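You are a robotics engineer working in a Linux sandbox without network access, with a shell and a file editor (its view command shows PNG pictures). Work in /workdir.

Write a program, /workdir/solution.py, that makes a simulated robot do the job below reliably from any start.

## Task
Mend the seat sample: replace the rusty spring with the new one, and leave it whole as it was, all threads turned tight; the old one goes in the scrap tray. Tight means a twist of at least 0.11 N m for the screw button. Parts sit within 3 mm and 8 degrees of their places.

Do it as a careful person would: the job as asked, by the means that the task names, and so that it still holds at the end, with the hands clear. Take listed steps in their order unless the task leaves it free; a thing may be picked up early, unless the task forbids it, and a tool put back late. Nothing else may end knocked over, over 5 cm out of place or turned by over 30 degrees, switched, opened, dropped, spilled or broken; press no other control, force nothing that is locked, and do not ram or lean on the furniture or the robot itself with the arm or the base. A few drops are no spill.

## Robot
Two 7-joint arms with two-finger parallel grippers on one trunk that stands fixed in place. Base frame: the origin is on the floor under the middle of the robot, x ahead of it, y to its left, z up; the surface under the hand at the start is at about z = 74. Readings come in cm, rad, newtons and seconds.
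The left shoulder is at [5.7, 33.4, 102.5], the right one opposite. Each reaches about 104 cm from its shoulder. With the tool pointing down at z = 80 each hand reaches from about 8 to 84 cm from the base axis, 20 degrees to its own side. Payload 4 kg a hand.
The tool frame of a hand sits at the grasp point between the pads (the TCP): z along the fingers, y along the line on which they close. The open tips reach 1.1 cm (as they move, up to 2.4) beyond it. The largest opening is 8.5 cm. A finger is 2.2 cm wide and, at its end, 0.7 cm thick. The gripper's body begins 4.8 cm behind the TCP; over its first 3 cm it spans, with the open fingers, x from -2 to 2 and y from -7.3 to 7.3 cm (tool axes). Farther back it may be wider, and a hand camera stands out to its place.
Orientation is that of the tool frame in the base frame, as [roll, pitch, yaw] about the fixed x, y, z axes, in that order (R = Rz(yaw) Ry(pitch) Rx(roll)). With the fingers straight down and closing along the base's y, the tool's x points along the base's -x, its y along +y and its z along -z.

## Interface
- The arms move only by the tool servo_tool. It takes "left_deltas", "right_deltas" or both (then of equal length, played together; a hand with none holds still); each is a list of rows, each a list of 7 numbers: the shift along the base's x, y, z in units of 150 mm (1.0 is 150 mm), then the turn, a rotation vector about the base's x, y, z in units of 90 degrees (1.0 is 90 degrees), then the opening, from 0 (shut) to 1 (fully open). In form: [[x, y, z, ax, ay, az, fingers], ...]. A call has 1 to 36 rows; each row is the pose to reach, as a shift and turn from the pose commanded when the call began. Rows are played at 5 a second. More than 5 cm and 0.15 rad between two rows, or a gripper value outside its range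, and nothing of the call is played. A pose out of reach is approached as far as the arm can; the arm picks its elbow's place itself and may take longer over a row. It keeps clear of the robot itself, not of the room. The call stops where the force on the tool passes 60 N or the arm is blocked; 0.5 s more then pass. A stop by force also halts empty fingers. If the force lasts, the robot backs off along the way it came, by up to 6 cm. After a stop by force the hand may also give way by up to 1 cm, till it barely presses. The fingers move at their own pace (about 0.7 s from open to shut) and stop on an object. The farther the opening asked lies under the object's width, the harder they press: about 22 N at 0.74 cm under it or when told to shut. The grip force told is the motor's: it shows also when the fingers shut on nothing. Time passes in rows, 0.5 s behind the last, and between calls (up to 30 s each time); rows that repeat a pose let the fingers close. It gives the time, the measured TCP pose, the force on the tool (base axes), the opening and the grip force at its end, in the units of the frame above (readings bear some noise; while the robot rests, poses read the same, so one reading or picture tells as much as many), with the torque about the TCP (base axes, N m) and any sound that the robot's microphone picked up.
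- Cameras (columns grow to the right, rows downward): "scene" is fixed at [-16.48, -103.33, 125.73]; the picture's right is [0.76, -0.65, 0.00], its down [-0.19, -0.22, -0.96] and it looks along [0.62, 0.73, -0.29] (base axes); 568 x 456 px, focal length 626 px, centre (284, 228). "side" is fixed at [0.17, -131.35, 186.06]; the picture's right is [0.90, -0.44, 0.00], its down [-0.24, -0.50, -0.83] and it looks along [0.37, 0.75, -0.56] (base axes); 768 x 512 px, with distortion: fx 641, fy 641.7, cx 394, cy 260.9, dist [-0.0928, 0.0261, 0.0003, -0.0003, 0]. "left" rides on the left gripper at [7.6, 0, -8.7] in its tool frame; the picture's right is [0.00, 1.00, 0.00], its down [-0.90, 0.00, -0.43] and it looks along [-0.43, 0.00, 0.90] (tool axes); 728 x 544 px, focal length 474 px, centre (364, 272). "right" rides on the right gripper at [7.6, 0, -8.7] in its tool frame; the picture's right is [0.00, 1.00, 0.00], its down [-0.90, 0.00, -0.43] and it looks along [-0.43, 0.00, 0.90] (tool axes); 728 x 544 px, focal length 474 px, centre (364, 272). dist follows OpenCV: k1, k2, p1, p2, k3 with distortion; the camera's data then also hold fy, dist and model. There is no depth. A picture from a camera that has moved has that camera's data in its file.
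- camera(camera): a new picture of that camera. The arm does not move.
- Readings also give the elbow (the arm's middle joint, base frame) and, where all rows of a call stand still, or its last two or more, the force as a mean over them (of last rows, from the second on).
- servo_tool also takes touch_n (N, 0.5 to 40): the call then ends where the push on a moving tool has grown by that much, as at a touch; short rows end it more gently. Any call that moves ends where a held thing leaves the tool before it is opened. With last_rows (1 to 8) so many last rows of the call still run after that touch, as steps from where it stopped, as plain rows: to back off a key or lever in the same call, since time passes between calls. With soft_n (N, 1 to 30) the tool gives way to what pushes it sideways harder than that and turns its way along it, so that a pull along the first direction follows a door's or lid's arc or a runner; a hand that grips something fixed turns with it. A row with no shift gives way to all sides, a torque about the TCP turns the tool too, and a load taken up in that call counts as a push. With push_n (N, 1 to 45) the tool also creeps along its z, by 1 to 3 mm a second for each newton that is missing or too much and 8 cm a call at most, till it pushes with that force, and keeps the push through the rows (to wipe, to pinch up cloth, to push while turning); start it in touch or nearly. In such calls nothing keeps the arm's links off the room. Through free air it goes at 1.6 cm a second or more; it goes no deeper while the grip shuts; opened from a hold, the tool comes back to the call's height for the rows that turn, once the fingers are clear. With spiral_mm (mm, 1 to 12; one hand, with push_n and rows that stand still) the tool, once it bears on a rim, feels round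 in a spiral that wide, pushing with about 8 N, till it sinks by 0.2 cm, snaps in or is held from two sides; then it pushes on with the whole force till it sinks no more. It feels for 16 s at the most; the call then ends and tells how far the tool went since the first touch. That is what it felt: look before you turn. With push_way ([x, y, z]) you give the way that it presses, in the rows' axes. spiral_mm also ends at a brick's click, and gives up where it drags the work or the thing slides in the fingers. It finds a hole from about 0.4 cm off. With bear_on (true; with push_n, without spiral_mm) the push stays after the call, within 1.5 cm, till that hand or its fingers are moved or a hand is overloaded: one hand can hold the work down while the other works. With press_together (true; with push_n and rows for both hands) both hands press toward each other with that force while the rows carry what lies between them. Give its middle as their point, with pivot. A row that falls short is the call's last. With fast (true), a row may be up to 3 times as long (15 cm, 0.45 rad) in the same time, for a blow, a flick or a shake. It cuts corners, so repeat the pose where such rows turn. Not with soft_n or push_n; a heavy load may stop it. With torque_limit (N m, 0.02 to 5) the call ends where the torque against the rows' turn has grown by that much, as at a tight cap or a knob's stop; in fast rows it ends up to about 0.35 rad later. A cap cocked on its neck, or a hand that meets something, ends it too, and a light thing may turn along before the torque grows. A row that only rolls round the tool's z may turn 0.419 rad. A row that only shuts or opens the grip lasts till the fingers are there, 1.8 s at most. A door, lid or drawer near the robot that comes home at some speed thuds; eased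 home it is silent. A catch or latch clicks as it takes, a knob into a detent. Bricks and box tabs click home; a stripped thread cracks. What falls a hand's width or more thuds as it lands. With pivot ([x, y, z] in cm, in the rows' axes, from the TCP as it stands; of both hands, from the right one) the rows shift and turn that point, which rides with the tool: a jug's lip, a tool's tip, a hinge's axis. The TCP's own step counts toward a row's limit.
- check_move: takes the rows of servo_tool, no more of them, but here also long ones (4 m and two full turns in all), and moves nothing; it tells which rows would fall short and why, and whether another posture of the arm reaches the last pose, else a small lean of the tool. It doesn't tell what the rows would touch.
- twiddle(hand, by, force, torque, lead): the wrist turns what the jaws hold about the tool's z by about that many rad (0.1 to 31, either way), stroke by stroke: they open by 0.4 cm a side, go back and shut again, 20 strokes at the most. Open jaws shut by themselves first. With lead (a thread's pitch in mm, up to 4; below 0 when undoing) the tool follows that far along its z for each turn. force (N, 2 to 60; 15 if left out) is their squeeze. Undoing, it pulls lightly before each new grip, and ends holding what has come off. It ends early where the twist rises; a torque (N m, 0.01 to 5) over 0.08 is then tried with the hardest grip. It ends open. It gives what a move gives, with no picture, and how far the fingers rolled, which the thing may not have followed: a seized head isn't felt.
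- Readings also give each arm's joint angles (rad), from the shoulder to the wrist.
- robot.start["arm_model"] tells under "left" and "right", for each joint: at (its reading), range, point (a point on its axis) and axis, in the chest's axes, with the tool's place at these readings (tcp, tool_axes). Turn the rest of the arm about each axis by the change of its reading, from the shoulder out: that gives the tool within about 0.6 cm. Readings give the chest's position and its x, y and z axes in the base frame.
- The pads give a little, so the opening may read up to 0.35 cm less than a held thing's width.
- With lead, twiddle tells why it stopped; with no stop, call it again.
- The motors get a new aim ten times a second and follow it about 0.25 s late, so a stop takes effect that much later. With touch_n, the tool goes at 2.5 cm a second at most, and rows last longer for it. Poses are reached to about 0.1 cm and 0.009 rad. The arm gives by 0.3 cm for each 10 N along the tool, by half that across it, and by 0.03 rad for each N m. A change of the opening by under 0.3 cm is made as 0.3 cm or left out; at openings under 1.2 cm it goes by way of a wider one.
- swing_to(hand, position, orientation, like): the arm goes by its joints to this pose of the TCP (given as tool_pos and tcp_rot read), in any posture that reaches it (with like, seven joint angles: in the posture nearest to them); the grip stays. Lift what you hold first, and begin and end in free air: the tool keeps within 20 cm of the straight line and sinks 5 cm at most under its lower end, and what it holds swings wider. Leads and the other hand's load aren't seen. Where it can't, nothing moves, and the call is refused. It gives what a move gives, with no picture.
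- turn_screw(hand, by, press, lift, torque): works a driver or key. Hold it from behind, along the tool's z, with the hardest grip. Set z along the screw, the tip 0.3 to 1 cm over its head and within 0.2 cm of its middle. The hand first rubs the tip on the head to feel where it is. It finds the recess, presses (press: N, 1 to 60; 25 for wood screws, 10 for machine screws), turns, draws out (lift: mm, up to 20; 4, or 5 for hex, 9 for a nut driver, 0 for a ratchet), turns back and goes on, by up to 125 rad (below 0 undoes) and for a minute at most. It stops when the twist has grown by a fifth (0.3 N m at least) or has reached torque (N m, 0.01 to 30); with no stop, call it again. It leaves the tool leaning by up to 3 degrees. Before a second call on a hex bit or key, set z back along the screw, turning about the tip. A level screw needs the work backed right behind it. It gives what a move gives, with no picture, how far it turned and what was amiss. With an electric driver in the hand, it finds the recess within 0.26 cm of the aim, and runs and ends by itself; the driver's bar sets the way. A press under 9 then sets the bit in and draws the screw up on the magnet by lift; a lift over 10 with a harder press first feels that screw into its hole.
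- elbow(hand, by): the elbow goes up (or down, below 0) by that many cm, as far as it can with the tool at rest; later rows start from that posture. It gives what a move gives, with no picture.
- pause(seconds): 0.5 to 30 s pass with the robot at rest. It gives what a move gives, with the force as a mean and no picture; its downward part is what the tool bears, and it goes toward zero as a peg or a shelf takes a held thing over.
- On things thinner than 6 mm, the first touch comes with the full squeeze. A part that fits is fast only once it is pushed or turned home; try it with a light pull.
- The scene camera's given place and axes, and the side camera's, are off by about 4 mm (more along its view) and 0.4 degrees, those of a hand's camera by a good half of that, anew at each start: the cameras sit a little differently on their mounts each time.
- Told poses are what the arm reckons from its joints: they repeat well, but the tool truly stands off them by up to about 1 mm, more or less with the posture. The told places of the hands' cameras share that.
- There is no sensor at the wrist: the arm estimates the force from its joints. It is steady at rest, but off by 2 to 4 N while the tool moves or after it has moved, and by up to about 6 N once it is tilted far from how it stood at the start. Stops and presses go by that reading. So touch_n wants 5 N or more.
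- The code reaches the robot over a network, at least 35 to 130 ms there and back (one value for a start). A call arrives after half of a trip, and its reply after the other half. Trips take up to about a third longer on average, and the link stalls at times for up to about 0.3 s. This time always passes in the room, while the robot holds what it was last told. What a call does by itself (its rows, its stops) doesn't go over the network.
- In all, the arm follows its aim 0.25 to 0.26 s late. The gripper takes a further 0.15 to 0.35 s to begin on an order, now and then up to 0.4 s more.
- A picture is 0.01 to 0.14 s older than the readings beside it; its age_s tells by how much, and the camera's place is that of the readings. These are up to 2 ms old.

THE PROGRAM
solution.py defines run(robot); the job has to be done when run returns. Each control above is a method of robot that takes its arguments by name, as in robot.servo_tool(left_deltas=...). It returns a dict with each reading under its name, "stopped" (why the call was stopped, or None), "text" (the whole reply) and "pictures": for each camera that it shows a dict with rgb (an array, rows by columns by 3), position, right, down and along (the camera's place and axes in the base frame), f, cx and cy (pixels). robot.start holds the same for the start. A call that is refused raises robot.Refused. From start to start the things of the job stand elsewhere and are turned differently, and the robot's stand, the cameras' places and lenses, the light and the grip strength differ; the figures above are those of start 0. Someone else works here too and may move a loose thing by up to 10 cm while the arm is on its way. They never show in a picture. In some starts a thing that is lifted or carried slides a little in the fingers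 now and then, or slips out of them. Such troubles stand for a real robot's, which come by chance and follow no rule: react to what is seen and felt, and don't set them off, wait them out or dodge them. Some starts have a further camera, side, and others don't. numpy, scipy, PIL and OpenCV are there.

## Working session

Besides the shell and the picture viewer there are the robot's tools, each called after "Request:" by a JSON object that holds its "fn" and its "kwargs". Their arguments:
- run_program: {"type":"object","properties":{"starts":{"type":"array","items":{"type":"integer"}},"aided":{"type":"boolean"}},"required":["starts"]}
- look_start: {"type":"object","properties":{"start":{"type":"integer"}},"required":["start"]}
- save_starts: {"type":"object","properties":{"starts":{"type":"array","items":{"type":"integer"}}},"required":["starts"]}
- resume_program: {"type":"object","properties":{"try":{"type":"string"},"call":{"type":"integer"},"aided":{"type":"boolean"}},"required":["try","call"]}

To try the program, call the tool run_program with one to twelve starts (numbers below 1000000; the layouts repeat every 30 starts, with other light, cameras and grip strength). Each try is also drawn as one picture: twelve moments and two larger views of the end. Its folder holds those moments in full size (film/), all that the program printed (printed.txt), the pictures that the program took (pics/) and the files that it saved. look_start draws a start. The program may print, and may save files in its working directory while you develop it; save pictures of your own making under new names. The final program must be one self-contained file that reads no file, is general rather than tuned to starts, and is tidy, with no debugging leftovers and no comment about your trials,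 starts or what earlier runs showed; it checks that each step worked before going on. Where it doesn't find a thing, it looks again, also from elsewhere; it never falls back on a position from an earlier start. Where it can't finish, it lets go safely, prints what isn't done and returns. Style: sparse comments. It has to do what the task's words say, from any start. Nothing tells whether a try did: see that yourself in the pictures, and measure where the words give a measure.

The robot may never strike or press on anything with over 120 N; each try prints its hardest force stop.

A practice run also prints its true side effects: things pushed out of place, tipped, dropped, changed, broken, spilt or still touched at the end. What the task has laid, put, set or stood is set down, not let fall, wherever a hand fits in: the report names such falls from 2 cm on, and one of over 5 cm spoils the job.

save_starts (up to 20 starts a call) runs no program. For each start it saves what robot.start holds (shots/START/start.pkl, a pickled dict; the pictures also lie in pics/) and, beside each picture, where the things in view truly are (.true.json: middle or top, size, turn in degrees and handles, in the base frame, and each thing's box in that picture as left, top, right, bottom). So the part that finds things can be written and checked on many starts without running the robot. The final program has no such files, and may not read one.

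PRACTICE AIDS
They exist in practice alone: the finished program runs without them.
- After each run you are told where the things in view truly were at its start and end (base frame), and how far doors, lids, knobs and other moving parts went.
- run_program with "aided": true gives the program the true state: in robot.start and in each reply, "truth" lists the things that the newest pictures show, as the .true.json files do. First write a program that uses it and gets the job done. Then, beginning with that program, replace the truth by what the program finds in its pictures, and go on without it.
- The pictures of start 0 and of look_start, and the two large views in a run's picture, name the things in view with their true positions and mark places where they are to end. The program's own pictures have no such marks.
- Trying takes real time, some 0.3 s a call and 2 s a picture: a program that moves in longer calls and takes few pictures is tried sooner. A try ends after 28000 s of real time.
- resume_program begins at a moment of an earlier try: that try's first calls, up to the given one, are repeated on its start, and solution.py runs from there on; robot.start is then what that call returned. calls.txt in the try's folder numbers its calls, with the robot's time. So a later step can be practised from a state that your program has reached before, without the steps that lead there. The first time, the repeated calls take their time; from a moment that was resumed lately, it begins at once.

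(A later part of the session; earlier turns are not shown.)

```bash
cd /workdir && sed -n 36,80p src/d_map.py; echo ------; sed -n 1,400p src/f_job.py
```

```text
    scores, stands = np.zeros(CELLS.shape[:2]), np.zeros(CELLS.shape)
    for level in levels:
        z = level + part.height / 2
        seen = sum(from_above(view, view.open, z) for view in views)
        votes = sum(from_above(view, view.open * (2 * view.mask(part.colour) - 1), z) for view in views)
        for heading, kernel in kernels:
            score = cv2.filter2D(votes / np.maximum(seen, 1), -1, kernel, borderType=cv2.BORDER_CONSTANT)
            stands[score > scores] = level, heading
            scores = np.maximum(scores, score)
    places = []
    while len(places) < count and scores.max() > least:
        cell = np.unravel_index(np.argmax(scores), scores.shape)
        places.append(upright((*CELLS[cell], stands[cell][0]), stands[cell][1]))
        scores[np.linalg.norm(CELLS - CELLS[cell], axis=2) < apart] = 0
    return places


def fallen_fits(views, part, top):
    """Fits of the part at any height over the table and in any attitude, the likeliest first."""
    def ranked(starts):
        fits = [fit(views, start, part.model, part.tumble, part.reaches, part.middle) for start in starts]
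        return [found for found in fits if found.seen > 0.4 and part.foot(found.pose) > top - 0.45]

    fits = ranked([part.astray] + likely_places(views, part, top + np.arange(0, 21.1, 1.5), part.guesses, 0.2, 2.0))
    fits.sort(key=lambda found: -found.sure)
    fits += ranked(upright(found.pose(part.middle) - part.middle, found.pose.heading) * leaning(part.middle, attitude)
                   for found in fits[:2 + part.guesses // 4] for attitude in part.attitudes)
    return sorted(fits, key=lambda found: part.slant_doubt * np.sin(2 * found.pose.tilt) - found.sure)


def sight_gap(view, point, other):
    """How far the other point lies from the line of sight to this one."""
    ray = point - view.camera.p
    return np.linalg.norm(np.cross(ray, other - point)) / np.linalg.norm(ray)


class Table:
    """What stands on the table, as a bound on the height over each cell: wherever
    a camera has seen bare wood, its line of sight was free."""

    def __init__(self):
        self.top = 74.0
        self.heights = np.full(CELLS.shape[:2], float(HIGHEST + 1))

    def carve(self, view):
------

CRUISE, PEEK, STRIDE, DRAG, TRIES = 25.5, 10.0, 0.9, 8.0, 8
RESTS = {"left": (35, -1, 8), "right": (32, -14, 8)}
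PAST_SHOULDER = ROD_SHOULDER - 0.45
THREADING = [ROD_TOP - 0.5, ROD_SHOULDER + 0.15, PAST_SHOULDER, PAST_SHOULDER - 0.5]
# Places to look from: arm, shift from the sample along the base's x and y, height over the table, heading.
LOOKOUTS = [(0, -4, 14, 33, 1.57), (0, -15, -4, 36, 1.57), (0, -16, 20, 36, 2.6), (0, -3, 22, 31, -1.57),
            (1, -16, -24, 36, -2.6), (1, -6, -18, 32, -1.57)]


def wiggle(count, clock=itertools.count()):
    """Steps from 0 to 1, each with a small shift that over time covers the cube from -1 to 1."""
    for t in ramp(count):
        yield t, min(1.0, 8 * t, 8 * (1 - t)) * np.sin(next(clock) * np.array([0.43, 1.26, 0.77]))


def circling(pose, drop, radius, count):
    """Poses that sink while they circle, to find a way past an edge."""
    return [pose + (*min(1.0, 6 * (1 - t)) * radius * np.array([np.cos(k), np.sin(k)]), -drop * t)
            for k, t in enumerate(ramp(count))]


def hole_heights(pose):
    return pose(box((ROD_AT, -ROD_AT), (0,), (0,)))[:, 2]


def stages(start, end):
    return list(np.linspace(start, end, 1 + int(np.ceil(abs(end - start) / STRIDE)))[1:])


class Job:
    def __init__(self, robot):
        readings = dict(robot.start)
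        self.arms = self.left, self.right = Arm(robot, "left", readings), Arm(robot, "right", readings)
        self.table = Table()
        self.pads = [Pad("felt pad", "grey", 12.2, 1.2), Pad("firm foam pad", "blue", 13.4, 1.8),
                     Pad("soft foam pad", "pink", 15.2, 1.6), Pad("cover pad", "yellow", 16.8, 1.8, 0.56)]
        self.buttons = [Button("right button", -1), Button("left button", 1)]
        self.rusty, self.spring = RustySpring("rusty spring", "rust"), Spring("new spring", "grey")
        self.tray = Tray()
        self.parts = self.pads + self.buttons + [self.rusty, self.spring, self.tray]
        self.fitted = self.pads + self.buttons + [self.rusty]
        self.sample, self.slot, self.stack = None, None, None

    def steps(self):
        steps = [("look the job over", self.survey, ())]
        steps += [(f"take off the {part.name}", self.remove_button, (part,)) for part in self.buttons]
        steps += [(f"take off the {part.name}", self.remove_pad, (part,)) for part in self.pads[::-1]]
        steps += [("scrap the rusty spring", self.scrap_rusty, ()), ("fit the new spring", self.fit_spring, ())]
        steps += [(f"put back the {part.name}", self.fit_pad, (part,)) for part in self.pads]
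        steps += [(f"screw on the {part.name}", self.fit_button, (part,)) for part in self.buttons[::-1]]
        return steps

    def work(self):
        steps = self.steps()
        while steps and self.persist(*steps[0]):
            steps.pop(0)
        self.withdraw()
        if steps:
            print("Not done:", "; ".join(title for title, _, _ in steps))

    def persist(self, title, step, arguments):
        for attempt in range(TRIES):
            try:
                self.gather()
                if attempt and self.stack:
                    self.inspect()
                step(*arguments)
                return True
            except (Setback, self.left.robot.Refused) as trouble:
                print(f"Trying to {title}: {trouble}")
        return False

    def withdraw(self):
        for arm in self.arms:
            for step in (self.free_hand, self.give_up_load, self.rest):
                try:
                    step(arm)
                except (Setback, self.left.robot.Refused) as trouble:
                    print(f"Withdrawing: {trouble}")

    # Getting about

    def height(self, over_table):
        return self.table.top + over_table

    def travel(self, arm, goal):
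        for other in self.arms:
            if other is not arm:
                self.rest(other)
        arm.travel(goal, self.height(CRUISE + 4 * bool(arm.load and arm.awkward)))

    def rest(self, arm):
        place = arm.shoulder + RESTS[arm.name]
        if np.linalg.norm(arm.pose.p - place) > 3:
            heading = np.clip(arm.heading, -2.6, 2.6)
            arm.travel(pointing_down(place, heading), self.height(CRUISE))

    # Looking

    def calibrate(self, arm):
        arm.fingers(FULLY_OPEN)
        arm.unwind()
        arm.mind_elbow(inward=0.3)
        for shift in (-3 * UP, (-5, 0, 6), (0, 4 * arm.side, 0)):
            correction = find_mount(arm.look())
            if correction:
                arm.mount = correction * arm.mount
                return arm.look()
            arm.reach(arm.pose + shift)
        raise Setback(f"the {arm.name} camera does not show the fingers clearly")

    def look_from(self, arm, place, heading):
        self.travel(arm, pointing_down(arm.drawn_in(place), heading))
        if not arm.load:
            arm.fingers(FULLY_OPEN)
        view = arm.look()
        self.table.carve(view)
        return view

    def look_at(self, point, heading):
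        """Looks at the point with the camera toward the heading, or from the near side if that is too far."""
        place = np.r_[point[:2] + 6 * np.array([np.cos(heading), np.sin(heading)]), self.height(33)]
        arm = self.left if self.left.slack(place) > -2 else self.nearest_arm(place)
        if arm.slack(place) < -6 and np.cos(heading - arm.bearing(place)) > 0.7:
            return self.look_at(point, heading + np.pi)
        return self.look_from(arm, place, heading)

    def lookouts(self):
        centre = self.sample.p if self.sample else np.array([60.0, 10.0])
        for k, x, y, z, heading in LOOKOUTS:
            yield self.look_from(self.arms[k], np.r_[centre[:2] + (x, y), self.height(z)], heading)

    def taken(self, views, part, pose):
        """Whether these views show a look-alike that is accounted for at this pose."""
        others = []
        if part is self.spring:
            others = [self.sample((x, 0, SLAT_TOP)) + part.middle for x in SLOTS if x != self.slot]
        elif part in self.buttons:
            others = [button.pose(button.middle) for button in self.buttons if button.pose and button is not part]
        return any(all(sight_gap(view, pose(part.middle), other) < 2 for view in views) for other in others)

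    def recognise(self, views, part, levels=(0.0,), sink=HELD):
        """Finds the part where it was thought to be or else anywhere at these levels over the table."""
        def starts():
            if part.pose:
                yield part.pose
            for level in levels:
                yield from likely_places(views, part, [self.height(level)])

        best = None
        for start in starts():
            heading = part.pose.heading if part.pose else np.pi / 2
            if isinstance(part, Round):
                start = upright(start.p, heading)
            elif np.cos(start.heading - heading) < 0:
                start = start * upright((0, 0, 0), np.pi)
            found = part.fit_resting(views, start, sink)
            if found.sure > (best.sure if best else part.least_match) and found.seen > 0.4 \
                    and not self.taken(views, part, found.pose):
                best = found
                if best.sure > 0.8:
                    break
        if best:
            part.pose = best.pose
        return best is not None

    def search(self, part, levels=(0.0,), sink=HELD):
        if not any(self.recognise([view], part, levels, sink) for view in self.lookouts()):
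            raise Setback(f"the {part.name} is nowhere to be seen")

    def top_pad(self):
        return ([None] + [pad for pad in self.pads if pad in self.fitted])[-1]

    def seat(self, part):
        if part in self.pads:
            return self.sample + part.level * UP
        if part in self.buttons:
            return self.sample * Pose((part.end * ROD_AT, 0, COVER_TOP))
        return None if self.slot is None else self.sample * Pose((self.slot, 0, SLAT_TOP))

    def place_sample(self, pose):
        self.sample = upright(np.r_[pose.p[:2], self.table.top], pose.heading)
        for part in self.fitted:
            part.pose = self.seat(part)

    def search_top(self, pad, sink):
        try:
            self.search(pad, (pad.level,), sink)
        except Setback:
            if not any(button in self.fitted for button in self.buttons):
                pad.lose(pad.pose)
            raise

    def hangs(self, view, pad):
        """Whether the pad is stuck on the rods above its seat; if so, its pose is noted."""
        if any(button in self.fitted for button in self.buttons):
            return False
        best = Fit(None)
        for level in np.arange(pad.level, ROD_TOP + 1, 1.5):
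            found = pad.fit_resting([view], self.sample + level * UP, sink=0.7, pitch=0.06)
            best = max(best, found, key=lambda f: f.sure)
            if best.sure > 0.8:
                break
        if best.sure > 0.6 and hole_heights(best.pose).max() > self.height(pad.level + 0.6):
            pad.pose = best.pose
            return True
        return False

    def inspect(self, sink=HELD):
        """Looks along the sample from above and finds it anew, by its rods if they are bare."""
        pad = self.top_pad()
        for _ in range(3):
            before = self.sample
            self.travel(self.left, before * pointing_down((6.5, 0, 31.5), 0.0))
            view = self.left.look()
            if pad:
                if not (self.hangs(view, pad) or self.recognise([view], pad, (pad.level,), sink)):
                    self.search_top(pad, sink)
                outline = pad.pose
            else:
                blocks = fit([view], before, block_model, (1, 1, 0.05, HELD, HELD, 0.05, HELD), (30, 15, 8, 4, 3))
                if blocks.match < 0.4:
                    raise Setback("the edge blocks are not where they were")
                outline = blocks.pose
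            self.place_sample(outline)
            if np.linalg.norm(self.sample.p - before.p) < 1.5:
                break
        if not any(button in self.fitted for button in self.buttons):
            self.sight_rods()
        if pad:
            pad.pose = outline
        return view

    def sight_rods(self):
        """Places the sample by a close look at each of its bare rods."""
        arm, feet = self.left, []
        arm.fingers(max(arm.opening, self.pads[0].wide))
        for end in (1, -1):
            tool = self.sample * pointing_down((end * (ROD_AT - 4.2), 0, ROD_TOP + 1.4), 0.0)
            arm.reach(Pose(arm.drawn_in(tool.p), tool.R))
            feet.append(find_rod(arm.look(), self.sample((end * ROD_AT, 0, 0)), self.pads[-1] in self.fitted))
        self.place_sample(upright(feet[0], np.arctan2(*(feet[0] - feet[1])[1::-1])) * Pose((-ROD_AT, 0, 0)))

    def survey(self):
        views = [self.calibrate(arm) for arm in self.arms]
        cover = self.pads[-1]
        if not self.recognise(views, cover, (cover.level,), sink=0.5):
            self.search(cover, (cover.level,), sink=0.5)
        self.table.top = cover.pose.p[2] - cover.level
        self.place_sample(cover.pose)
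        views.append(self.inspect(sink=0.5))
        self.table.top = cover.pose.p[2] - cover.level
        self.place_sample(cover.pose)
        for view in views:
            self.table.carve(view)
        for part in (self.spring, self.tray):
            if not any(self.recognise([view], part) for view in views):
                self.search(part)
        for points in (self.sample(BOARD), self.spring.pose(self.spring.solid), self.tray.pose(self.tray.solid)):
            self.table.forget(points)
        self.feel_table()
        self.stack = self.free_spot(self.left, cover, self.sample.p)

    def feel_table(self):
        """Touches a bare spot with the shut fingers to learn the table's height."""
        arm = self.left
        spot = self.free_spot(arm, self.buttons[1], self.sample.p)
        arm.fingers(0.0)
        self.travel(arm, spot * pointing_down((0, 0, finger_reach(0) + 2.5), 0.0))
        arm.go(arm.pose + -4 * UP, step=0.15, touch_n=6)
        felt = arm.pose.p[2] - finger_reach(0)
        arm.reach(arm.pose + 6 * UP)
        arm.fingers(FULLY_OPEN)
        if abs(felt - self.table.top) > 1.2:
            raise Setback("the table was not felt where it was seen")
        for part in self.parts:
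            part.pose = part.pose and part.pose + (felt - self.table.top) * UP
        self.table.top = felt
        self.place_sample(self.sample)

    # Planning

    def room(self, without, reserved=()):
        fixed = [BOARD, SLAT] + BLOCKS + [ROD + (x, 0, 0) for x in (ROD_AT, -ROD_AT)]
        fixed += [self.spring.solid + (x, 0, SLAT_TOP) for x in SLOTS if x != self.slot]
        solids = [(self.sample, solid) for solid in fixed] + [(self.tray.pose, wall) for wall in self.tray.walls]
        solids += [(part.pose, part.solid) for part in self.parts if part.pose and part not in (without, self.tray)]
        return self.table.room([(pose.heading, pose(solid)) for pose, solid in solids + list(reserved)])

    def free_spot(self, arm, part, near, reserved=(), releases=()):
        """A place on the table, close to near, with room for the part, for the hand that takes it again
        and for this arm's hand at the releases."""
        room = self.room(part, reserved)
        places = CELLS[::2, ::2][room.to_clutter[::2, ::2] > 2]
        places = np.c_[places, np.full(len(places), self.table.top)]
        if part in self.pads:
            headings = self.sample.heading - np.radians(np.arange(-15, 106, 15))
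            rim = box(np.linspace(-14.8, 14.8, 15), (-2.75, 2.75), (0,))
        else:
            headings, rim = np.radians(np.arange(-150, 181, 30)), lathe([(0, part.solid[:, 0].max())], 12)
        hands = [(self.arm_for(part), pointing_down(part.grip, 0.0))] + [(arm, tool) for tool in releases]
        best, best_score = None, -np.inf
        for heading in headings:
            laid = upright((0, 0, 0), heading)
            gap = room.on_table(places[:, None] + laid(rim)).min(1)
            hand = np.min([room.around(places[:, None] + (laid * tool)(hand_points(part.wide))).min(1)
                           * user.reaches(laid * tool + places) * (user.slack(places + 1.7 * PEEK * UP) > 0)
                           for user, tool in hands], axis=0)
            score = (2 * np.sqrt(np.clip(gap, 0, 5)) + 1.5 * np.minimum(hand, 2.5) - 0.2 * abs(heading - arm.heading)
                     - 0.04 * np.linalg.norm((places - near)[:, :2], axis=1))
            score[(gap < 0.7) | (hand < 0.7)] = -np.inf
            if len(score) and score.max() > best_score:
                best, best_score = laid + places[np.argmax(score)], score.max()
        if best is None:
            raise Setback(f"there is no room to put the {part.name} down")
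        return best

    def parking(self, arm):
        """Where the load can wait: a pad on the one that goes back after it, anything else on the table."""
        part = arm.load
        stand = part.best_stand(arm.hold)
        releases = [arm.tool_over(stand)]
        if part not in self.pads:
            releases.append(upright((0, 0, 0), np.pi * (releases[0].tilt > 0.25)) * releases[0])
            return self.free_spot(arm, part, arm.pose.p, [(self.stack, self.pads[-1].solid * (1, 1.4, 4))], releases) * stand
        later = [pad for pad in self.pads if pad.level > part.level and pad.pose and not pad.awry]
        if later:
            for heading in (0, np.pi):
                goal = later[0].pose * upright(later[0].height * UP, heading) * stand
                tool = arm.tool_over(goal)
                if arm.reaches(tool) and self.room(part).ease(tool(hand_points(part.wide))) > -5:
                    return goal
        spot = self.free_spot(arm, part, self.sample.p, (), releases)
        if not later:
            self.stack = spot
        return spot * stand

    def best_grip(self, arm, part, pose):
        """The tool pose to take the part with that leaves the hand the most room, if there is one.
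        Only a part that lies awry is taken at a slant or off its middle."""
        room, best, best_score = self.room(part), None, -np.inf
        for tool, cost in part.grips(pose):
            points = np.r_[hand_points(part.wide), hand_points(part.across(pose, tool))]
            rise = shortfall(tool(points), part.foot(pose))
            tool = tool + rise * UP
            if (part.awry or cost < 0.1) and rise < 0.6 and arm.reaches(tool):
                score = room.ease(tool(points)) - cost - 3 * rise - 0.2 * abs(arm.roll_to(tool))
                if score > best_score:
                    best, best_score = tool, score
        return best

    def nearest_arm(self, place):
        return max(self.arms, key=lambda arm: arm.slack(place))

    def arm_for(self, part):
        return self.nearest_arm(self.seat(part).p) if part in self.buttons else self.left

    # Handling

    def locate(self, arm, part):
        """Looks at the part from close above, as it may have been moved. Returns the tool pose to take it with."""
        for _ in range(4):
            before, tool = part.pose, self.best_grip(arm, part, part.pose)
            if tool is None:
                break
            self.travel(arm, tool + upright((0, 0, 0), before.heading)(part.peek))
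            if not self.recognise([arm.look()], part, {0.0, before.p[2] - self.table.top}):
                break
            if np.linalg.norm(part.pose.p - before.p) < 1.5:
                return part.pose * before.inverse() * tool
        part.lose(part.pose)
        raise Setback(f"the {part.name} is not where it was")

    def grasp(self, arm, part, tool):
        grip = part.pose.inverse() * tool
        arm.fingers(part.wide)
        self.travel(arm, tool * Pose(-(part.height + 1.0 + 2 * part.awry) * UP))
        arm.reach(tool, step=0.5, touch_n=GUARD)
        if not part.awry:
            found = part.fit_between(arm.look())
            if found.match < 0.4 or np.linalg.norm((found.pose * grip).p - arm.pose.p) > 0.7:
                raise Setback(f"the {part.name} is not between the fingers")
            part.pose = found.pose
            arm.go(part.pose * grip)
        arm.take(part, part.pose * grip)

    def fetch(self, arm, part):
        self.grasp(arm, part, self.locate(arm, part))
        self.lift(arm)

    def lift(self, arm):
        part = arm.load
        if part in self.fitted:
            self.fitted.remove(part)
        arm.reach(arm.aim + 2 * UP, step=0.5, touch_n=GUARD)

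    def park(self, arm):
        if arm.load is self.rusty:
            self.set_down(arm, self.place_in_tray(arm), hover=3.5)
```

```bash
cd /workdir && sed -n 400,780p src/f_job.py
```

```text
            self.set_down(arm, self.place_in_tray(arm), hover=3.5)
        else:
            self.set_down(arm, self.parking(arm))

    def set_down(self, arm, goal, hover=2.0):
        """Sets the load down and sees that it is there. What was held awkwardly is looked for anew."""
        part, awkward = arm.load, arm.awkward
        self.travel(arm, arm.tool_over(goal) + hover * UP)
        if not awkward:
            arm.see_hold()
        self.settle(arm, goal)
        arm.rise(arm.pose.p[2] + PEEK)
        if awkward:
            return part.lose(goal)
        if part in self.pads:
            arm.reach(goal * pointing_down(part.grip + part.peek, 0.0))
        if not self.recognise([arm.look()], part, ()) or np.linalg.norm(part.pose.p - goal.p) > 1.5:
            part.lose(goal)
            raise Setback(f"the {part.name} is not where it was put")

    def settle(self, arm, pose):
        """Lowers the load until it rests at the pose, lets go and draws back."""
        part, tool = arm.load, arm.tool_over(pose)
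        if arm.pose.p[2] > tool.p[2] + 0.6:
            arm.go(tool + 0.4 * UP, step=0.5, touch_n=GUARD)
        arm.go(tool + -0.1 * UP, step=0.15, touch_n=6)
        arm.let_go(part.wide)
        part.pose, part.awry = pose, False
        arm.reach(arm.aim + (part.height + 1.0) * UP)

    # Recovering

    def free_hand(self, arm):
        part = arm.load
        if part in self.fitted:
            pose = arm.pose * arm.hold
            if part not in self.pads:
                self.settle(arm, pose)
            elif hole_heights(pose).max() < self.height(ROD_SHOULDER - 0.3):
                self.settle(arm, self.seat(part))
            else:
                self.draw_off(part)
        if arm.load:
            self.park(arm)

    def give_up_load(self, arm):
        if arm.load:
            self.set_down(arm, self.free_spot(arm, arm.load, arm.pose.p) * arm.load.best_stand(arm.hold))

    def gather(self):
        """Finds whatever has got away and puts it where it can be taken again."""
        for arm in self.arms:
            self.free_hand(arm)
        for part in self.parts:
            if part.awry:
                part.lose(part.pose)
        for _ in range(TRIES):
            missing = [part for part in self.parts if part.astray and not self.hunt(part)]
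            awry = [part for part in self.parts if part.awry]
            if not awry:
                break
            self.put_right(awry[-1])
        for part in missing + awry:
            raise Setback(f"the {part.name} has got away")

    def sighting(self, views, part, least):
        for found in fallen_fits(views, part, self.table.top):
            if found.sure > least and not self.taken(views, part, found.pose):
                return found.pose

    def hunt(self, part):
        """Looks for the part where it got away and then all round, and from two open sides where it seems to lie."""
        if part in self.fitted:
            self.fitted.remove(part)
        for view in itertools.chain([self.look_at(part.astray.p, self.sample.heading)], self.lookouts()):
            guess = self.sighting([view], part, 0.4)
            if guess:
                point = guess(part.middle)
                x, y, _ = self.sample.inverse()(point)
                views = [self.look_at(point, self.sample.heading + angle)
                         for angle in (np.pi * (x < -5), np.copysign(np.pi / 2, y))]
                pose = self.sighting(views, part, 0.5)
                if pose:
                    self.take_stock(views, part, part.likeliest(views[0], pose))
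                    return True
        return False

    def take_stock(self, views, part, pose):
        """Notes how a part lies that has been found, and where the pads are that it may have knocked."""
        fall = part.astray(part.middle)[2] - pose(part.middle)[2]
        part.pose, part.astray = pose, None
        for pad in self.pads:
            if pad.pose and pad is not part and pad not in self.fitted and not pad.awry:
                self.recognise(views, pad, (pad.pose.p[2] - self.table.top,))
        if part.sits_at(self.seat(part)):
            self.fitted.append(part)
            self.place_sample(self.sample)
        else:
            part.awry = True
            if part is self.rusty and self.recognise(views, self.tray) and self.tray.holds(part):
                part.awry = fall > 3 and self.best_grip(self.left, part, pose) is not None

    def put_right(self, part):
        for arm in sorted(self.arms, key=lambda arm: arm is not self.arm_for(part)):
            tool = self.best_grip(arm, part, part.pose)
            if tool:
                self.grasp(arm, part, tool)
                self.lift(arm)
                return self.park(arm)
        if part not in self.pads:
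            raise Setback(f"the {part.name} lies where no hand can take it")
        self.draw_out(part)

    def draw_out(self, pad):
        """Drags a pad lengthwise with the fingertips, so that an end comes free of what it lies beside."""
        arm, room, points, options = self.left, self.room(pad), hand_points(0.0), []
        for tool, way, cost in pad.presses(pad.pose):
            if arm.reaches(tool) and arm.reaches(tool + DRAG * way):
                ahead = room.around(tool.p + np.outer(np.arange(2, DRAG + 3), way) - finger_reach(0) * UP).min()
                ease = min(room.ease(tool(points) + shift * way) for shift in (0, DRAG))
                options.append((ease + min(ahead, 2.5) - cost, tool, way))
        score, tool, way = max(options, key=lambda option: option[0], default=(-np.inf, None, None))
        if score == -np.inf:
            raise Setback(f"the {pad.name} lies where no hand can take it")
        pad.lose(pad.pose + DRAG * way)
        arm.fingers(0.0)
        self.travel(arm, tool + 3 * UP)
        arm.go(tool + -1.5 * UP, step=0.2, touch_n=5)
        arm.play([(DRAG * t * way, np.zeros(3)) for t in ramp(20)], push_n=9, push_way=[0, 0, -1])
        arm.reach(arm.pose + 3 * UP)

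    # Buttons

    def beside_rod(self, button):
        return self.sample * pointing_down((button.end * ROD_AT, 4.0, CRUISE), -np.pi / 2)

    def sight_rod(self, view, button):
        """Where the button's rod stands, as this camera sees it."""
        cover = self.pads[-1]
        found = cover.fit_resting([view], cover.pose)
        if found.sure < 0.5:
            raise Setback("the sample is not where it was")
        return upright(np.r_[found.pose.p[:2], self.table.top], found.pose.heading)((button.end * ROD_AT, 0, 0))

    def on_thread(self, button, rod, heading):
        foot = rod + (COVER_TOP + PITCH * np.clip(THREAD_TURNS - button.turns, 0, THREAD_TURNS)) * UP
        button.pose = upright(foot, heading)
        return pointing_down(foot + button.grip, heading)

    def regrip(self, arm, button, rod, way):
        """Lets go of the button, rolls back for a full stroke the given way and takes it again."""
        arm.let_go(button.wide)
        arm.twist(arm.bearing(rod) - way * WRIST_RANGE - arm.heading)
        tool = self.on_thread(button, rod, arm.heading)
        arm.go(tool)
        arm.take(button, tool)

    def unscrew(self, arm, button):
        self.travel(arm, self.beside_rod(button))
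        rod = self.sight_rod(arm.look(), button)
        tool = self.on_thread(button, rod, arm.bearing(rod) - WRIST_RANGE)
        arm.fingers(button.wide)
        self.travel(arm, tool + 2.5 * UP)
        arm.reach(tool, step=0.5, touch_n=GUARD)
        for _ in range(12):
            self.regrip(arm, button, rod, 1)
            turns = np.clip(button.turns, 0, WRIST_RANGE / np.pi)
            arm.twist(2 * WRIST_RANGE, PITCH * turns)
            button.turns -= turns
            if not arm.tug():
                button.turns = 0.0
                return self.lift(arm)
        arm.let_go(button.wide)
        raise Setback(f"the {button.name} does not come off")

    def remove_button(self, button):
        if button in self.fitted:
            arm = self.arm_for(button)
            self.unscrew(arm, button)
            self.park(arm)

    def start_thread(self, arm, button):
        """Sets the button on its rod and turns it till the thread holds. Returns the rod."""
        for attempt in range(4):
            self.travel(arm, self.beside_rod(button))
            view = arm.check_hold()
            if arm.hold.tilt > 0.04 or abs(arm.hold.p[0]) > 0.2:
                raise Setback(f"the {button.name} has shifted in the fingers")
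            rod = find_rod(view, self.sight_rod(view, button), covered=True)
            seat = upright(rod + (COVER_TOP + PITCH * THREAD_TURNS) * UP, arm.heading)
            arm.reach(arm.tool_for(seat + 1.2 * UP))
            arm.reach(arm.tool_for(seat + 0.4 * UP))
            arm.follow([arm.tool_for(pose) for pose in circling(seat + 0.3 * UP, 0.45, 0.05 * (attempt + 1), 12)])
            if attempt:
                arm.twist(arm.bearing(rod) + WRIST_RANGE - arm.heading)
            angle = arm.bearing(rod) - WRIST_RANGE - arm.heading
            arm.twist(angle, PITCH * angle / (2 * np.pi))
            arm.shift(0.12 * UP)
            if arm.tug():
                button.turns = -angle / (2 * np.pi)
                return rod
        raise Setback(f"the {button.name} does not take the thread")

    def fit_button(self, button):
        arm = self.arm_for(button)
        if button in self.fitted:
            self.unscrew(arm, button)
        else:
            self.fetch(arm, button)
        rod = self.start_thread(arm, button)
        self.fitted.append(button)
        for _ in range(12):
            self.regrip(arm, button, rod, -1)
            before, sink = arm.heading, PITCH * np.clip(THREAD_TURNS - button.turns, 0, WRIST_RANGE / np.pi)
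            ran_on = arm.twist(-2 * WRIST_RANGE, -sink, torque_limit=0.4)
            button.turns += (before - arm.heading) / (2 * np.pi)
            if button.turns > THREAD_TURNS + (0.8 if ran_on else -0.5):
                break
        button.turns = THREAD_TURNS
        arm.let_go(button.wide)
        arm.twist(arm.bearing(rod) + arm.side * 1.5 - arm.heading)
        arm.go(self.on_thread(button, rod, arm.heading))
        tight = any(arm.call("twiddle", hand=arm.name, by=6.0, force=25, torque=0.45, lead=1.0)["stopped"]
                    for _ in range(3))
        arm.opening = arm.width
        arm.fingers(button.wide + 0.5)
        arm.rise(self.height(CRUISE))
        self.place_sample(self.sample)
        if not tight:
            raise Setback(f"the {button.name} does not come tight")

    # Pads

    def ease(self, level, size, count):
        """Brings the held pad level and onto the line of the rods at this height, wiggling it on the way."""
        arm, poses = self.left, []
        start = hole_heights(arm.pose * arm.hold) - self.table.top
        for t, (x, y, sway) in wiggle(count):
            near, far = start + t * (level - start)
            pose = self.sample * upright((size * x, size * y, (near + far) / 2), 0.04 * size * sway)
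            poses.append(arm.tool_for(pose * Pose(R=turn((0, (far - near) / (2 * ROD_AT), 0)))))
        arm.follow(poses, touch_n=GUARD)
        arm.see_hold()
        return hole_heights(arm.pose * arm.hold) - self.table.top

    def slide(self, levels):
        """Takes the held pad along the rods from level to level, and works it free where an end lags."""
        arm, pad = self.left, self.left.load
        for level in levels:
            way = np.sign(self.height(level) - hole_heights(arm.pose * arm.hold).mean())
            narrows = way < 0 and level == PAST_SHOULDER
            for size, count in [(0.1, 36), (0.12, 36), (0.14, 36), (0.1, 36)] if narrows else \
                    [(0.0, 3), (0.07, 18), (0.12, 30), (0.2, 36)]:
                if (way * (level - self.ease(level, size, count)) < 0.27).all():
                    break
                slip = way * (arm.hold(pad.middle)[2] - (pad.grip - pad.middle)[2])
                if slip > (0.5 if way > 0 else 1.1) or arm.hold.tilt > 0.25:
                    raise Setback(f"the {pad.name} sticks on the rods and slips in the fingers")
            else:
                raise Setback(f"the {pad.name} sticks on the rods")

    def draw_off(self, pad):
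        """Lifts the pad off the rods' tips, levelling it first."""
        for level in (ROD_SHOULDER + 0.4, ROD_TOP + 0.5):
            if hole_heights(self.left.pose * self.left.hold).min() < self.height(level):
                self.ease(level, 0.05, 8)
        self.lift(self.left)

    def grasp_on_rods(self, pad):
        self.grasp(self.left, pad, pad.pose * pointing_down(pad.grip, 0.0))
        return hole_heights(pad.pose) - self.table.top

    def remove_pad(self, pad):
        if pad in self.fitted:
            self.inspect()
            self.slide(stages(self.grasp_on_rods(pad).mean(), ROD_TOP + 0.5))
            self.lift(self.left)
            self.park(self.left)

    def bring_over_rods(self, pad):
        arm = self.left
        self.fetch(arm, pad)
        self.travel(arm, arm.tool_for(self.sample + (ROD_TOP + 2.0) * UP))
        arm.check_hold()
        if arm.awkward:
            raise Setback(f"the {pad.name} has shifted in the fingers")
        arm.reach(arm.tool_for(self.sample + (ROD_TOP + 0.6) * UP))
        arm.reach(arm.tool_for(self.sample + (ROD_TOP + 0.3) * UP))
        self.fitted.append(pad)

    def seated(self, pad):
        return pad in self.fitted and hole_heights(pad.pose).max() < self.height(pad.level + 0.3)

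    def fit_pad(self, pad):
        if self.seated(pad):
            return
        if pad in self.fitted:
            levels = self.grasp_on_rods(pad)
        else:
            self.bring_over_rods(pad)
            levels = np.full(2, ROD_TOP)
        threading = [level for level in THREADING if level < levels.max() + 0.2]
        level = threading[-1] if threading else levels.mean()
        lowest = pad.level + self.left.tool_over(self.sample).p[2] - self.left.tool_for(self.sample).p[2]
        self.slide(threading + (stages(level, lowest + 0.3) if level > lowest + 0.6 else []))
        self.settle(self.left, self.seat(pad))
        self.inspect()
        if not self.seated(pad):
            raise Setback(f"the {pad.name} has not gone all the way down")

    # Springs

    def find_rusty(self):
        view = self.inspect()
        tops = [self.sample(box((x - 1, x, x + 1), (-1, 0, 1), (SLAT_TOP + self.rusty.height,))) for x in SLOTS]
        rust = sample(view.mask("rust"), view.project(np.array(tops))).mean(1)
        if rust.max() < 0.4:
            raise Setback("none of the springs looks rusty")
        self.slot = SLOTS[np.argmax(rust)]
        self.place_sample(self.sample)

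    def place_in_tray(self, arm):
        """Looks at the tray, as it may have been moved, and chooses how to set the rusty spring in it."""
        stand, room = self.rusty.best_stand(arm.hold), self.room(self.rusty)
        for _ in range(3):
            before = self.tray.pose
            tools = [arm.tool_over(upright(before.p + self.tray.floor * UP, heading) * stand)
                     for heading in np.radians(np.arange(0, 360, 10))]
            tool = max(tools, key=lambda tool: (arm.reaches(tool), np.min(room.around((tool + 3 * UP)(hand_points(
                self.rusty.wide))), initial=2.5) - 0.2 * abs(arm.roll_to(tool))))
            peek = tool * Pose((-4, 0, -PEEK - 5))
            self.travel(arm, Pose(arm.drawn_in(peek.p), peek.R))
            if not self.recognise([arm.look()], self.tray):
                self.search(self.tray)
            if np.linalg.norm(self.tray.pose.p - before.p) < 2:
                break
        return tool * arm.hold + (self.tray.pose.p - before.p)

    def scrap_rusty(self):
        if self.rusty in self.fitted:
            self.find_rusty()
            self.grasp(self.left, self.rusty, self.rusty.pose * pointing_down(self.rusty.grip, 0.0))
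            self.lift(self.left)
            self.park(self.left)

    def put_on_peg(self, spring):
        arm, seat = self.left, self.seat(spring)
        self.fetch(arm, spring)
        for radius in (0.05, 0.15, 0.25, 0.35):
            self.travel(arm, arm.tool_for(seat + (spring.height + 1) * UP))
            arm.check_hold()
            if arm.hold.tilt > 0.1 or abs(arm.hold.p[0]) > 0.6:
                raise Setback("the new spring has shifted in the fingers")
            arm.reach(arm.tool_for(seat + (PEG_TOP - SLAT_TOP + 0.5) * UP), step=0.5, touch_n=GUARD)
            arm.follow([arm.tool_for(pose) for pose in circling(seat + 1.1 * UP, 0.5, radius, 14)], touch_n=GUARD)
            arm.go(arm.tool_for(seat + -0.1 * UP), step=0.15, touch_n=6)
            if (arm.pose * arm.hold).p[2] < seat.p[2] + 0.4:
                self.fitted.append(spring)
                return self.settle(arm, seat)
        raise Setback("the new spring does not go onto its peg")

    def fit_spring(self):
        spring = self.spring
        if spring not in self.fitted:
            self.put_on_peg(spring)
        view, seat = self.inspect(), self.seat(spring)
        found = spring.fit_resting([view], seat)
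        if found.match < 0.5 or np.linalg.norm(found.pose.p - seat.p) > 0.3:
            spring.lose(seat)
            raise Setback("the new spring is not on its peg")


def run(robot):
    Job(robot).work()
```

```bash
cd /workdir && cat dev/x5.py dev/build.py dev/lg.sh dev/ev.sh dev/raw.sh dev/ed.py; ls | head -50; ls -d */*028* 2>/dev/null
```

```text
# own drops at random moments of a carry
import random as _r
_play=Arm.play; _ARM=[None]; _COUNT={}
CHANCE=globals().get('CHANCE',{'Pad':.3,'Button':.35,'Spring':.6,'RustySpring':.4})
def _pl(self,steps,**o):
    if _ARM[0] is None or not self.load or o: return _play(self,steps,**o)
    if len(steps)<=_ARM[0]:
        _ARM[0]-=len(steps); return _play(self,steps,**o)
    k=_ARM[0]; _ARM[0]=None; steps=steps[:k+3]; part=self.load
    wide=min(8.5,self.width+1.0)
    rows=[[*map(float,np.r_[np.divide(s,15),np.divide(v,np.pi/2)]),(self.opening if i<k else wide)/8.5] for i,(s,v) in enumerate(steps)]
    if isinstance(part,Round) and self.pose.p[2]>90 and _r.random()<.6:
        a=_r.choice([-1,1])*_r.uniform(.5,.9); ax=self.pose.R[:,1]
        rows=[[0,0,0,*map(float,ax*a*t/(np.pi/2)),self.opening/8.5] for t in ramp(8)]; rows+=[rows[-1][:6]+[wide/8.5]]*3
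        rows+=[[0,0,0,*map(float,ax*a*(1-t)/(np.pi/2)),wide/8.5] for t in ramp(8)]
    self.call('servo_tool',**{self.name+'_deltas':rows}); self.aim=self.pose
    _log('PRINT DROP',part.name,self.pose.p); _play(self,[(np.zeros(3),np.zeros(3))]*3)
    return False
Arm.play=_pl
_lift=Job.lift
def _lf(self,arm):
    part=arm.load; _lift(self,arm); _ARM[0]=None
    if sum(_COUNT.values())<4 and _COUNT.get(part.name,0)<1 and _r.random()<CHANCE[type(part).__name__]:
        _COUNT[part.name]=1; _ARM[0]=_r.randrange(9 if isinstance(part,Pad) else 14)
Job.lift=_lf
_settle=Job.settle
def _st(self,*a): _ARM[0]=None; _settle(self,*a)
Job.settle=_st
def EXPERIMENT(job):
    _r.seed(round(job.left.readings['left_tool_pos'][0]*100)+SEED); job.work()
SEED=0
"""build.py final | dev [last] | resume RUN first [last] ; env EXP=file adds an experiment"""
import sys,glob,os
src=''.join(open(f).read() for f in sorted(glob.glob('/workdir/src/[a-y]_*.py')))
a=sys.argv[1:]
if a[0]!='final':
    state,first,last=(None,0,int(a[1]) if len(a)>1 else None) if a[0]=='dev' else (a[1],int(a[2]),int(a[3]) if len(a)>3 else None)
    src+=f'\nSTATE,FIRST,LAST,EXPERIMENT={state!r},{first},{last},None\n'+open('/workdir/dev/wrap.py').read()
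    if os.environ.get('EXP'): src+=open(os.environ['EXP']).read()
    if state: os.system(f"grep '==== step {first} ' /workdir/runs/{state}/log.txt")
compile(src,'solution.py','exec'); open('/workdir/solution.py','w').write(src); print(len(src.split('\n')),'lines')
#!/bin/bash
# lg.sh RUN [from-step] [to-step] : events only
awk -v a="${2:-0}" -v b="${3:-99}" '/^==== step/{s=$3} s>=a&&s<=b' /workdir/runs/$1/log.txt | grep -v 'approached as far as the arm can: row 1$' | grep -E "${P:-^====|PRINT|STOP|fit_|find_|free_spot|inspect|feel|REFUSED|END|Error|  T }" | cut -c1-${W:-175}
#!/bin/bash
# ev.sh RUN pattern before after [nth]: raw log around the nth PRINT matching
n=$(awk -v p="$2" -v k="${5:-1}" '/^#[0-9]+/{n=substr($1,2)+0} /PRINT/ && $0~p {if(++c==k){print n; exit}}' /workdir/runs/$1/log.txt)
bash /workdir/dev/raw.sh $1 $((n-$3)) $((n+$4))
#!/bin/bash
# raw.sh RUN firstcall lastcall
awk -v a="$2" -v b="$3" '/^#[0-9]+/{n=substr($1,2)+0} n>=a&&n<=b' /workdir/runs/$1/log.txt | grep -v "approached as far" | sed -E 's/\[[0-9]+\|[0-9]+\]//; s/q7=[^ ]* el=[^ ]* //; s/ Tz=[^ ]*//; s/ +/ /g; s/\[ /[/g; s/a=\[-?0\. -?0\. -?0\. ?\] //; s/ foam pad| pad//g; s/.touch_n.: /t/; s/; the commanded.*//' | grep -vE "${V:-^#[0-9]+ pic}" | cut -c1-${W:-170}
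def sub(f,a,b):
    f='/workdir/src/'+f; s=open(f).read(); assert s.count(a)==1,(f,a[:60],s.count(a)); open(f,'w').write(s.replace(a,b))
def between(f,a,b,new):
    f='/workdir/src/'+f; s=open(f).read(); assert s.count(a)==1,(f,a[:60],s.count(a)); i=s.index(a); j=s.index(b,i+1) if b else len(s); open(f,'w').write(s[:i]+new+s[j:])
A,B,C,D,E,F='a_geom.py','b_see.py','c_parts.py','d_map.py','e_arm.py','f_job.py'
dev
pics
runs
shots
solution.py
src
start0
runs/028_start101
runs/028_start118
runs/028_start13
runs/028_start2
runs/028_start28
runs/028_start5
runs/028_start6
runs/028_start8
```

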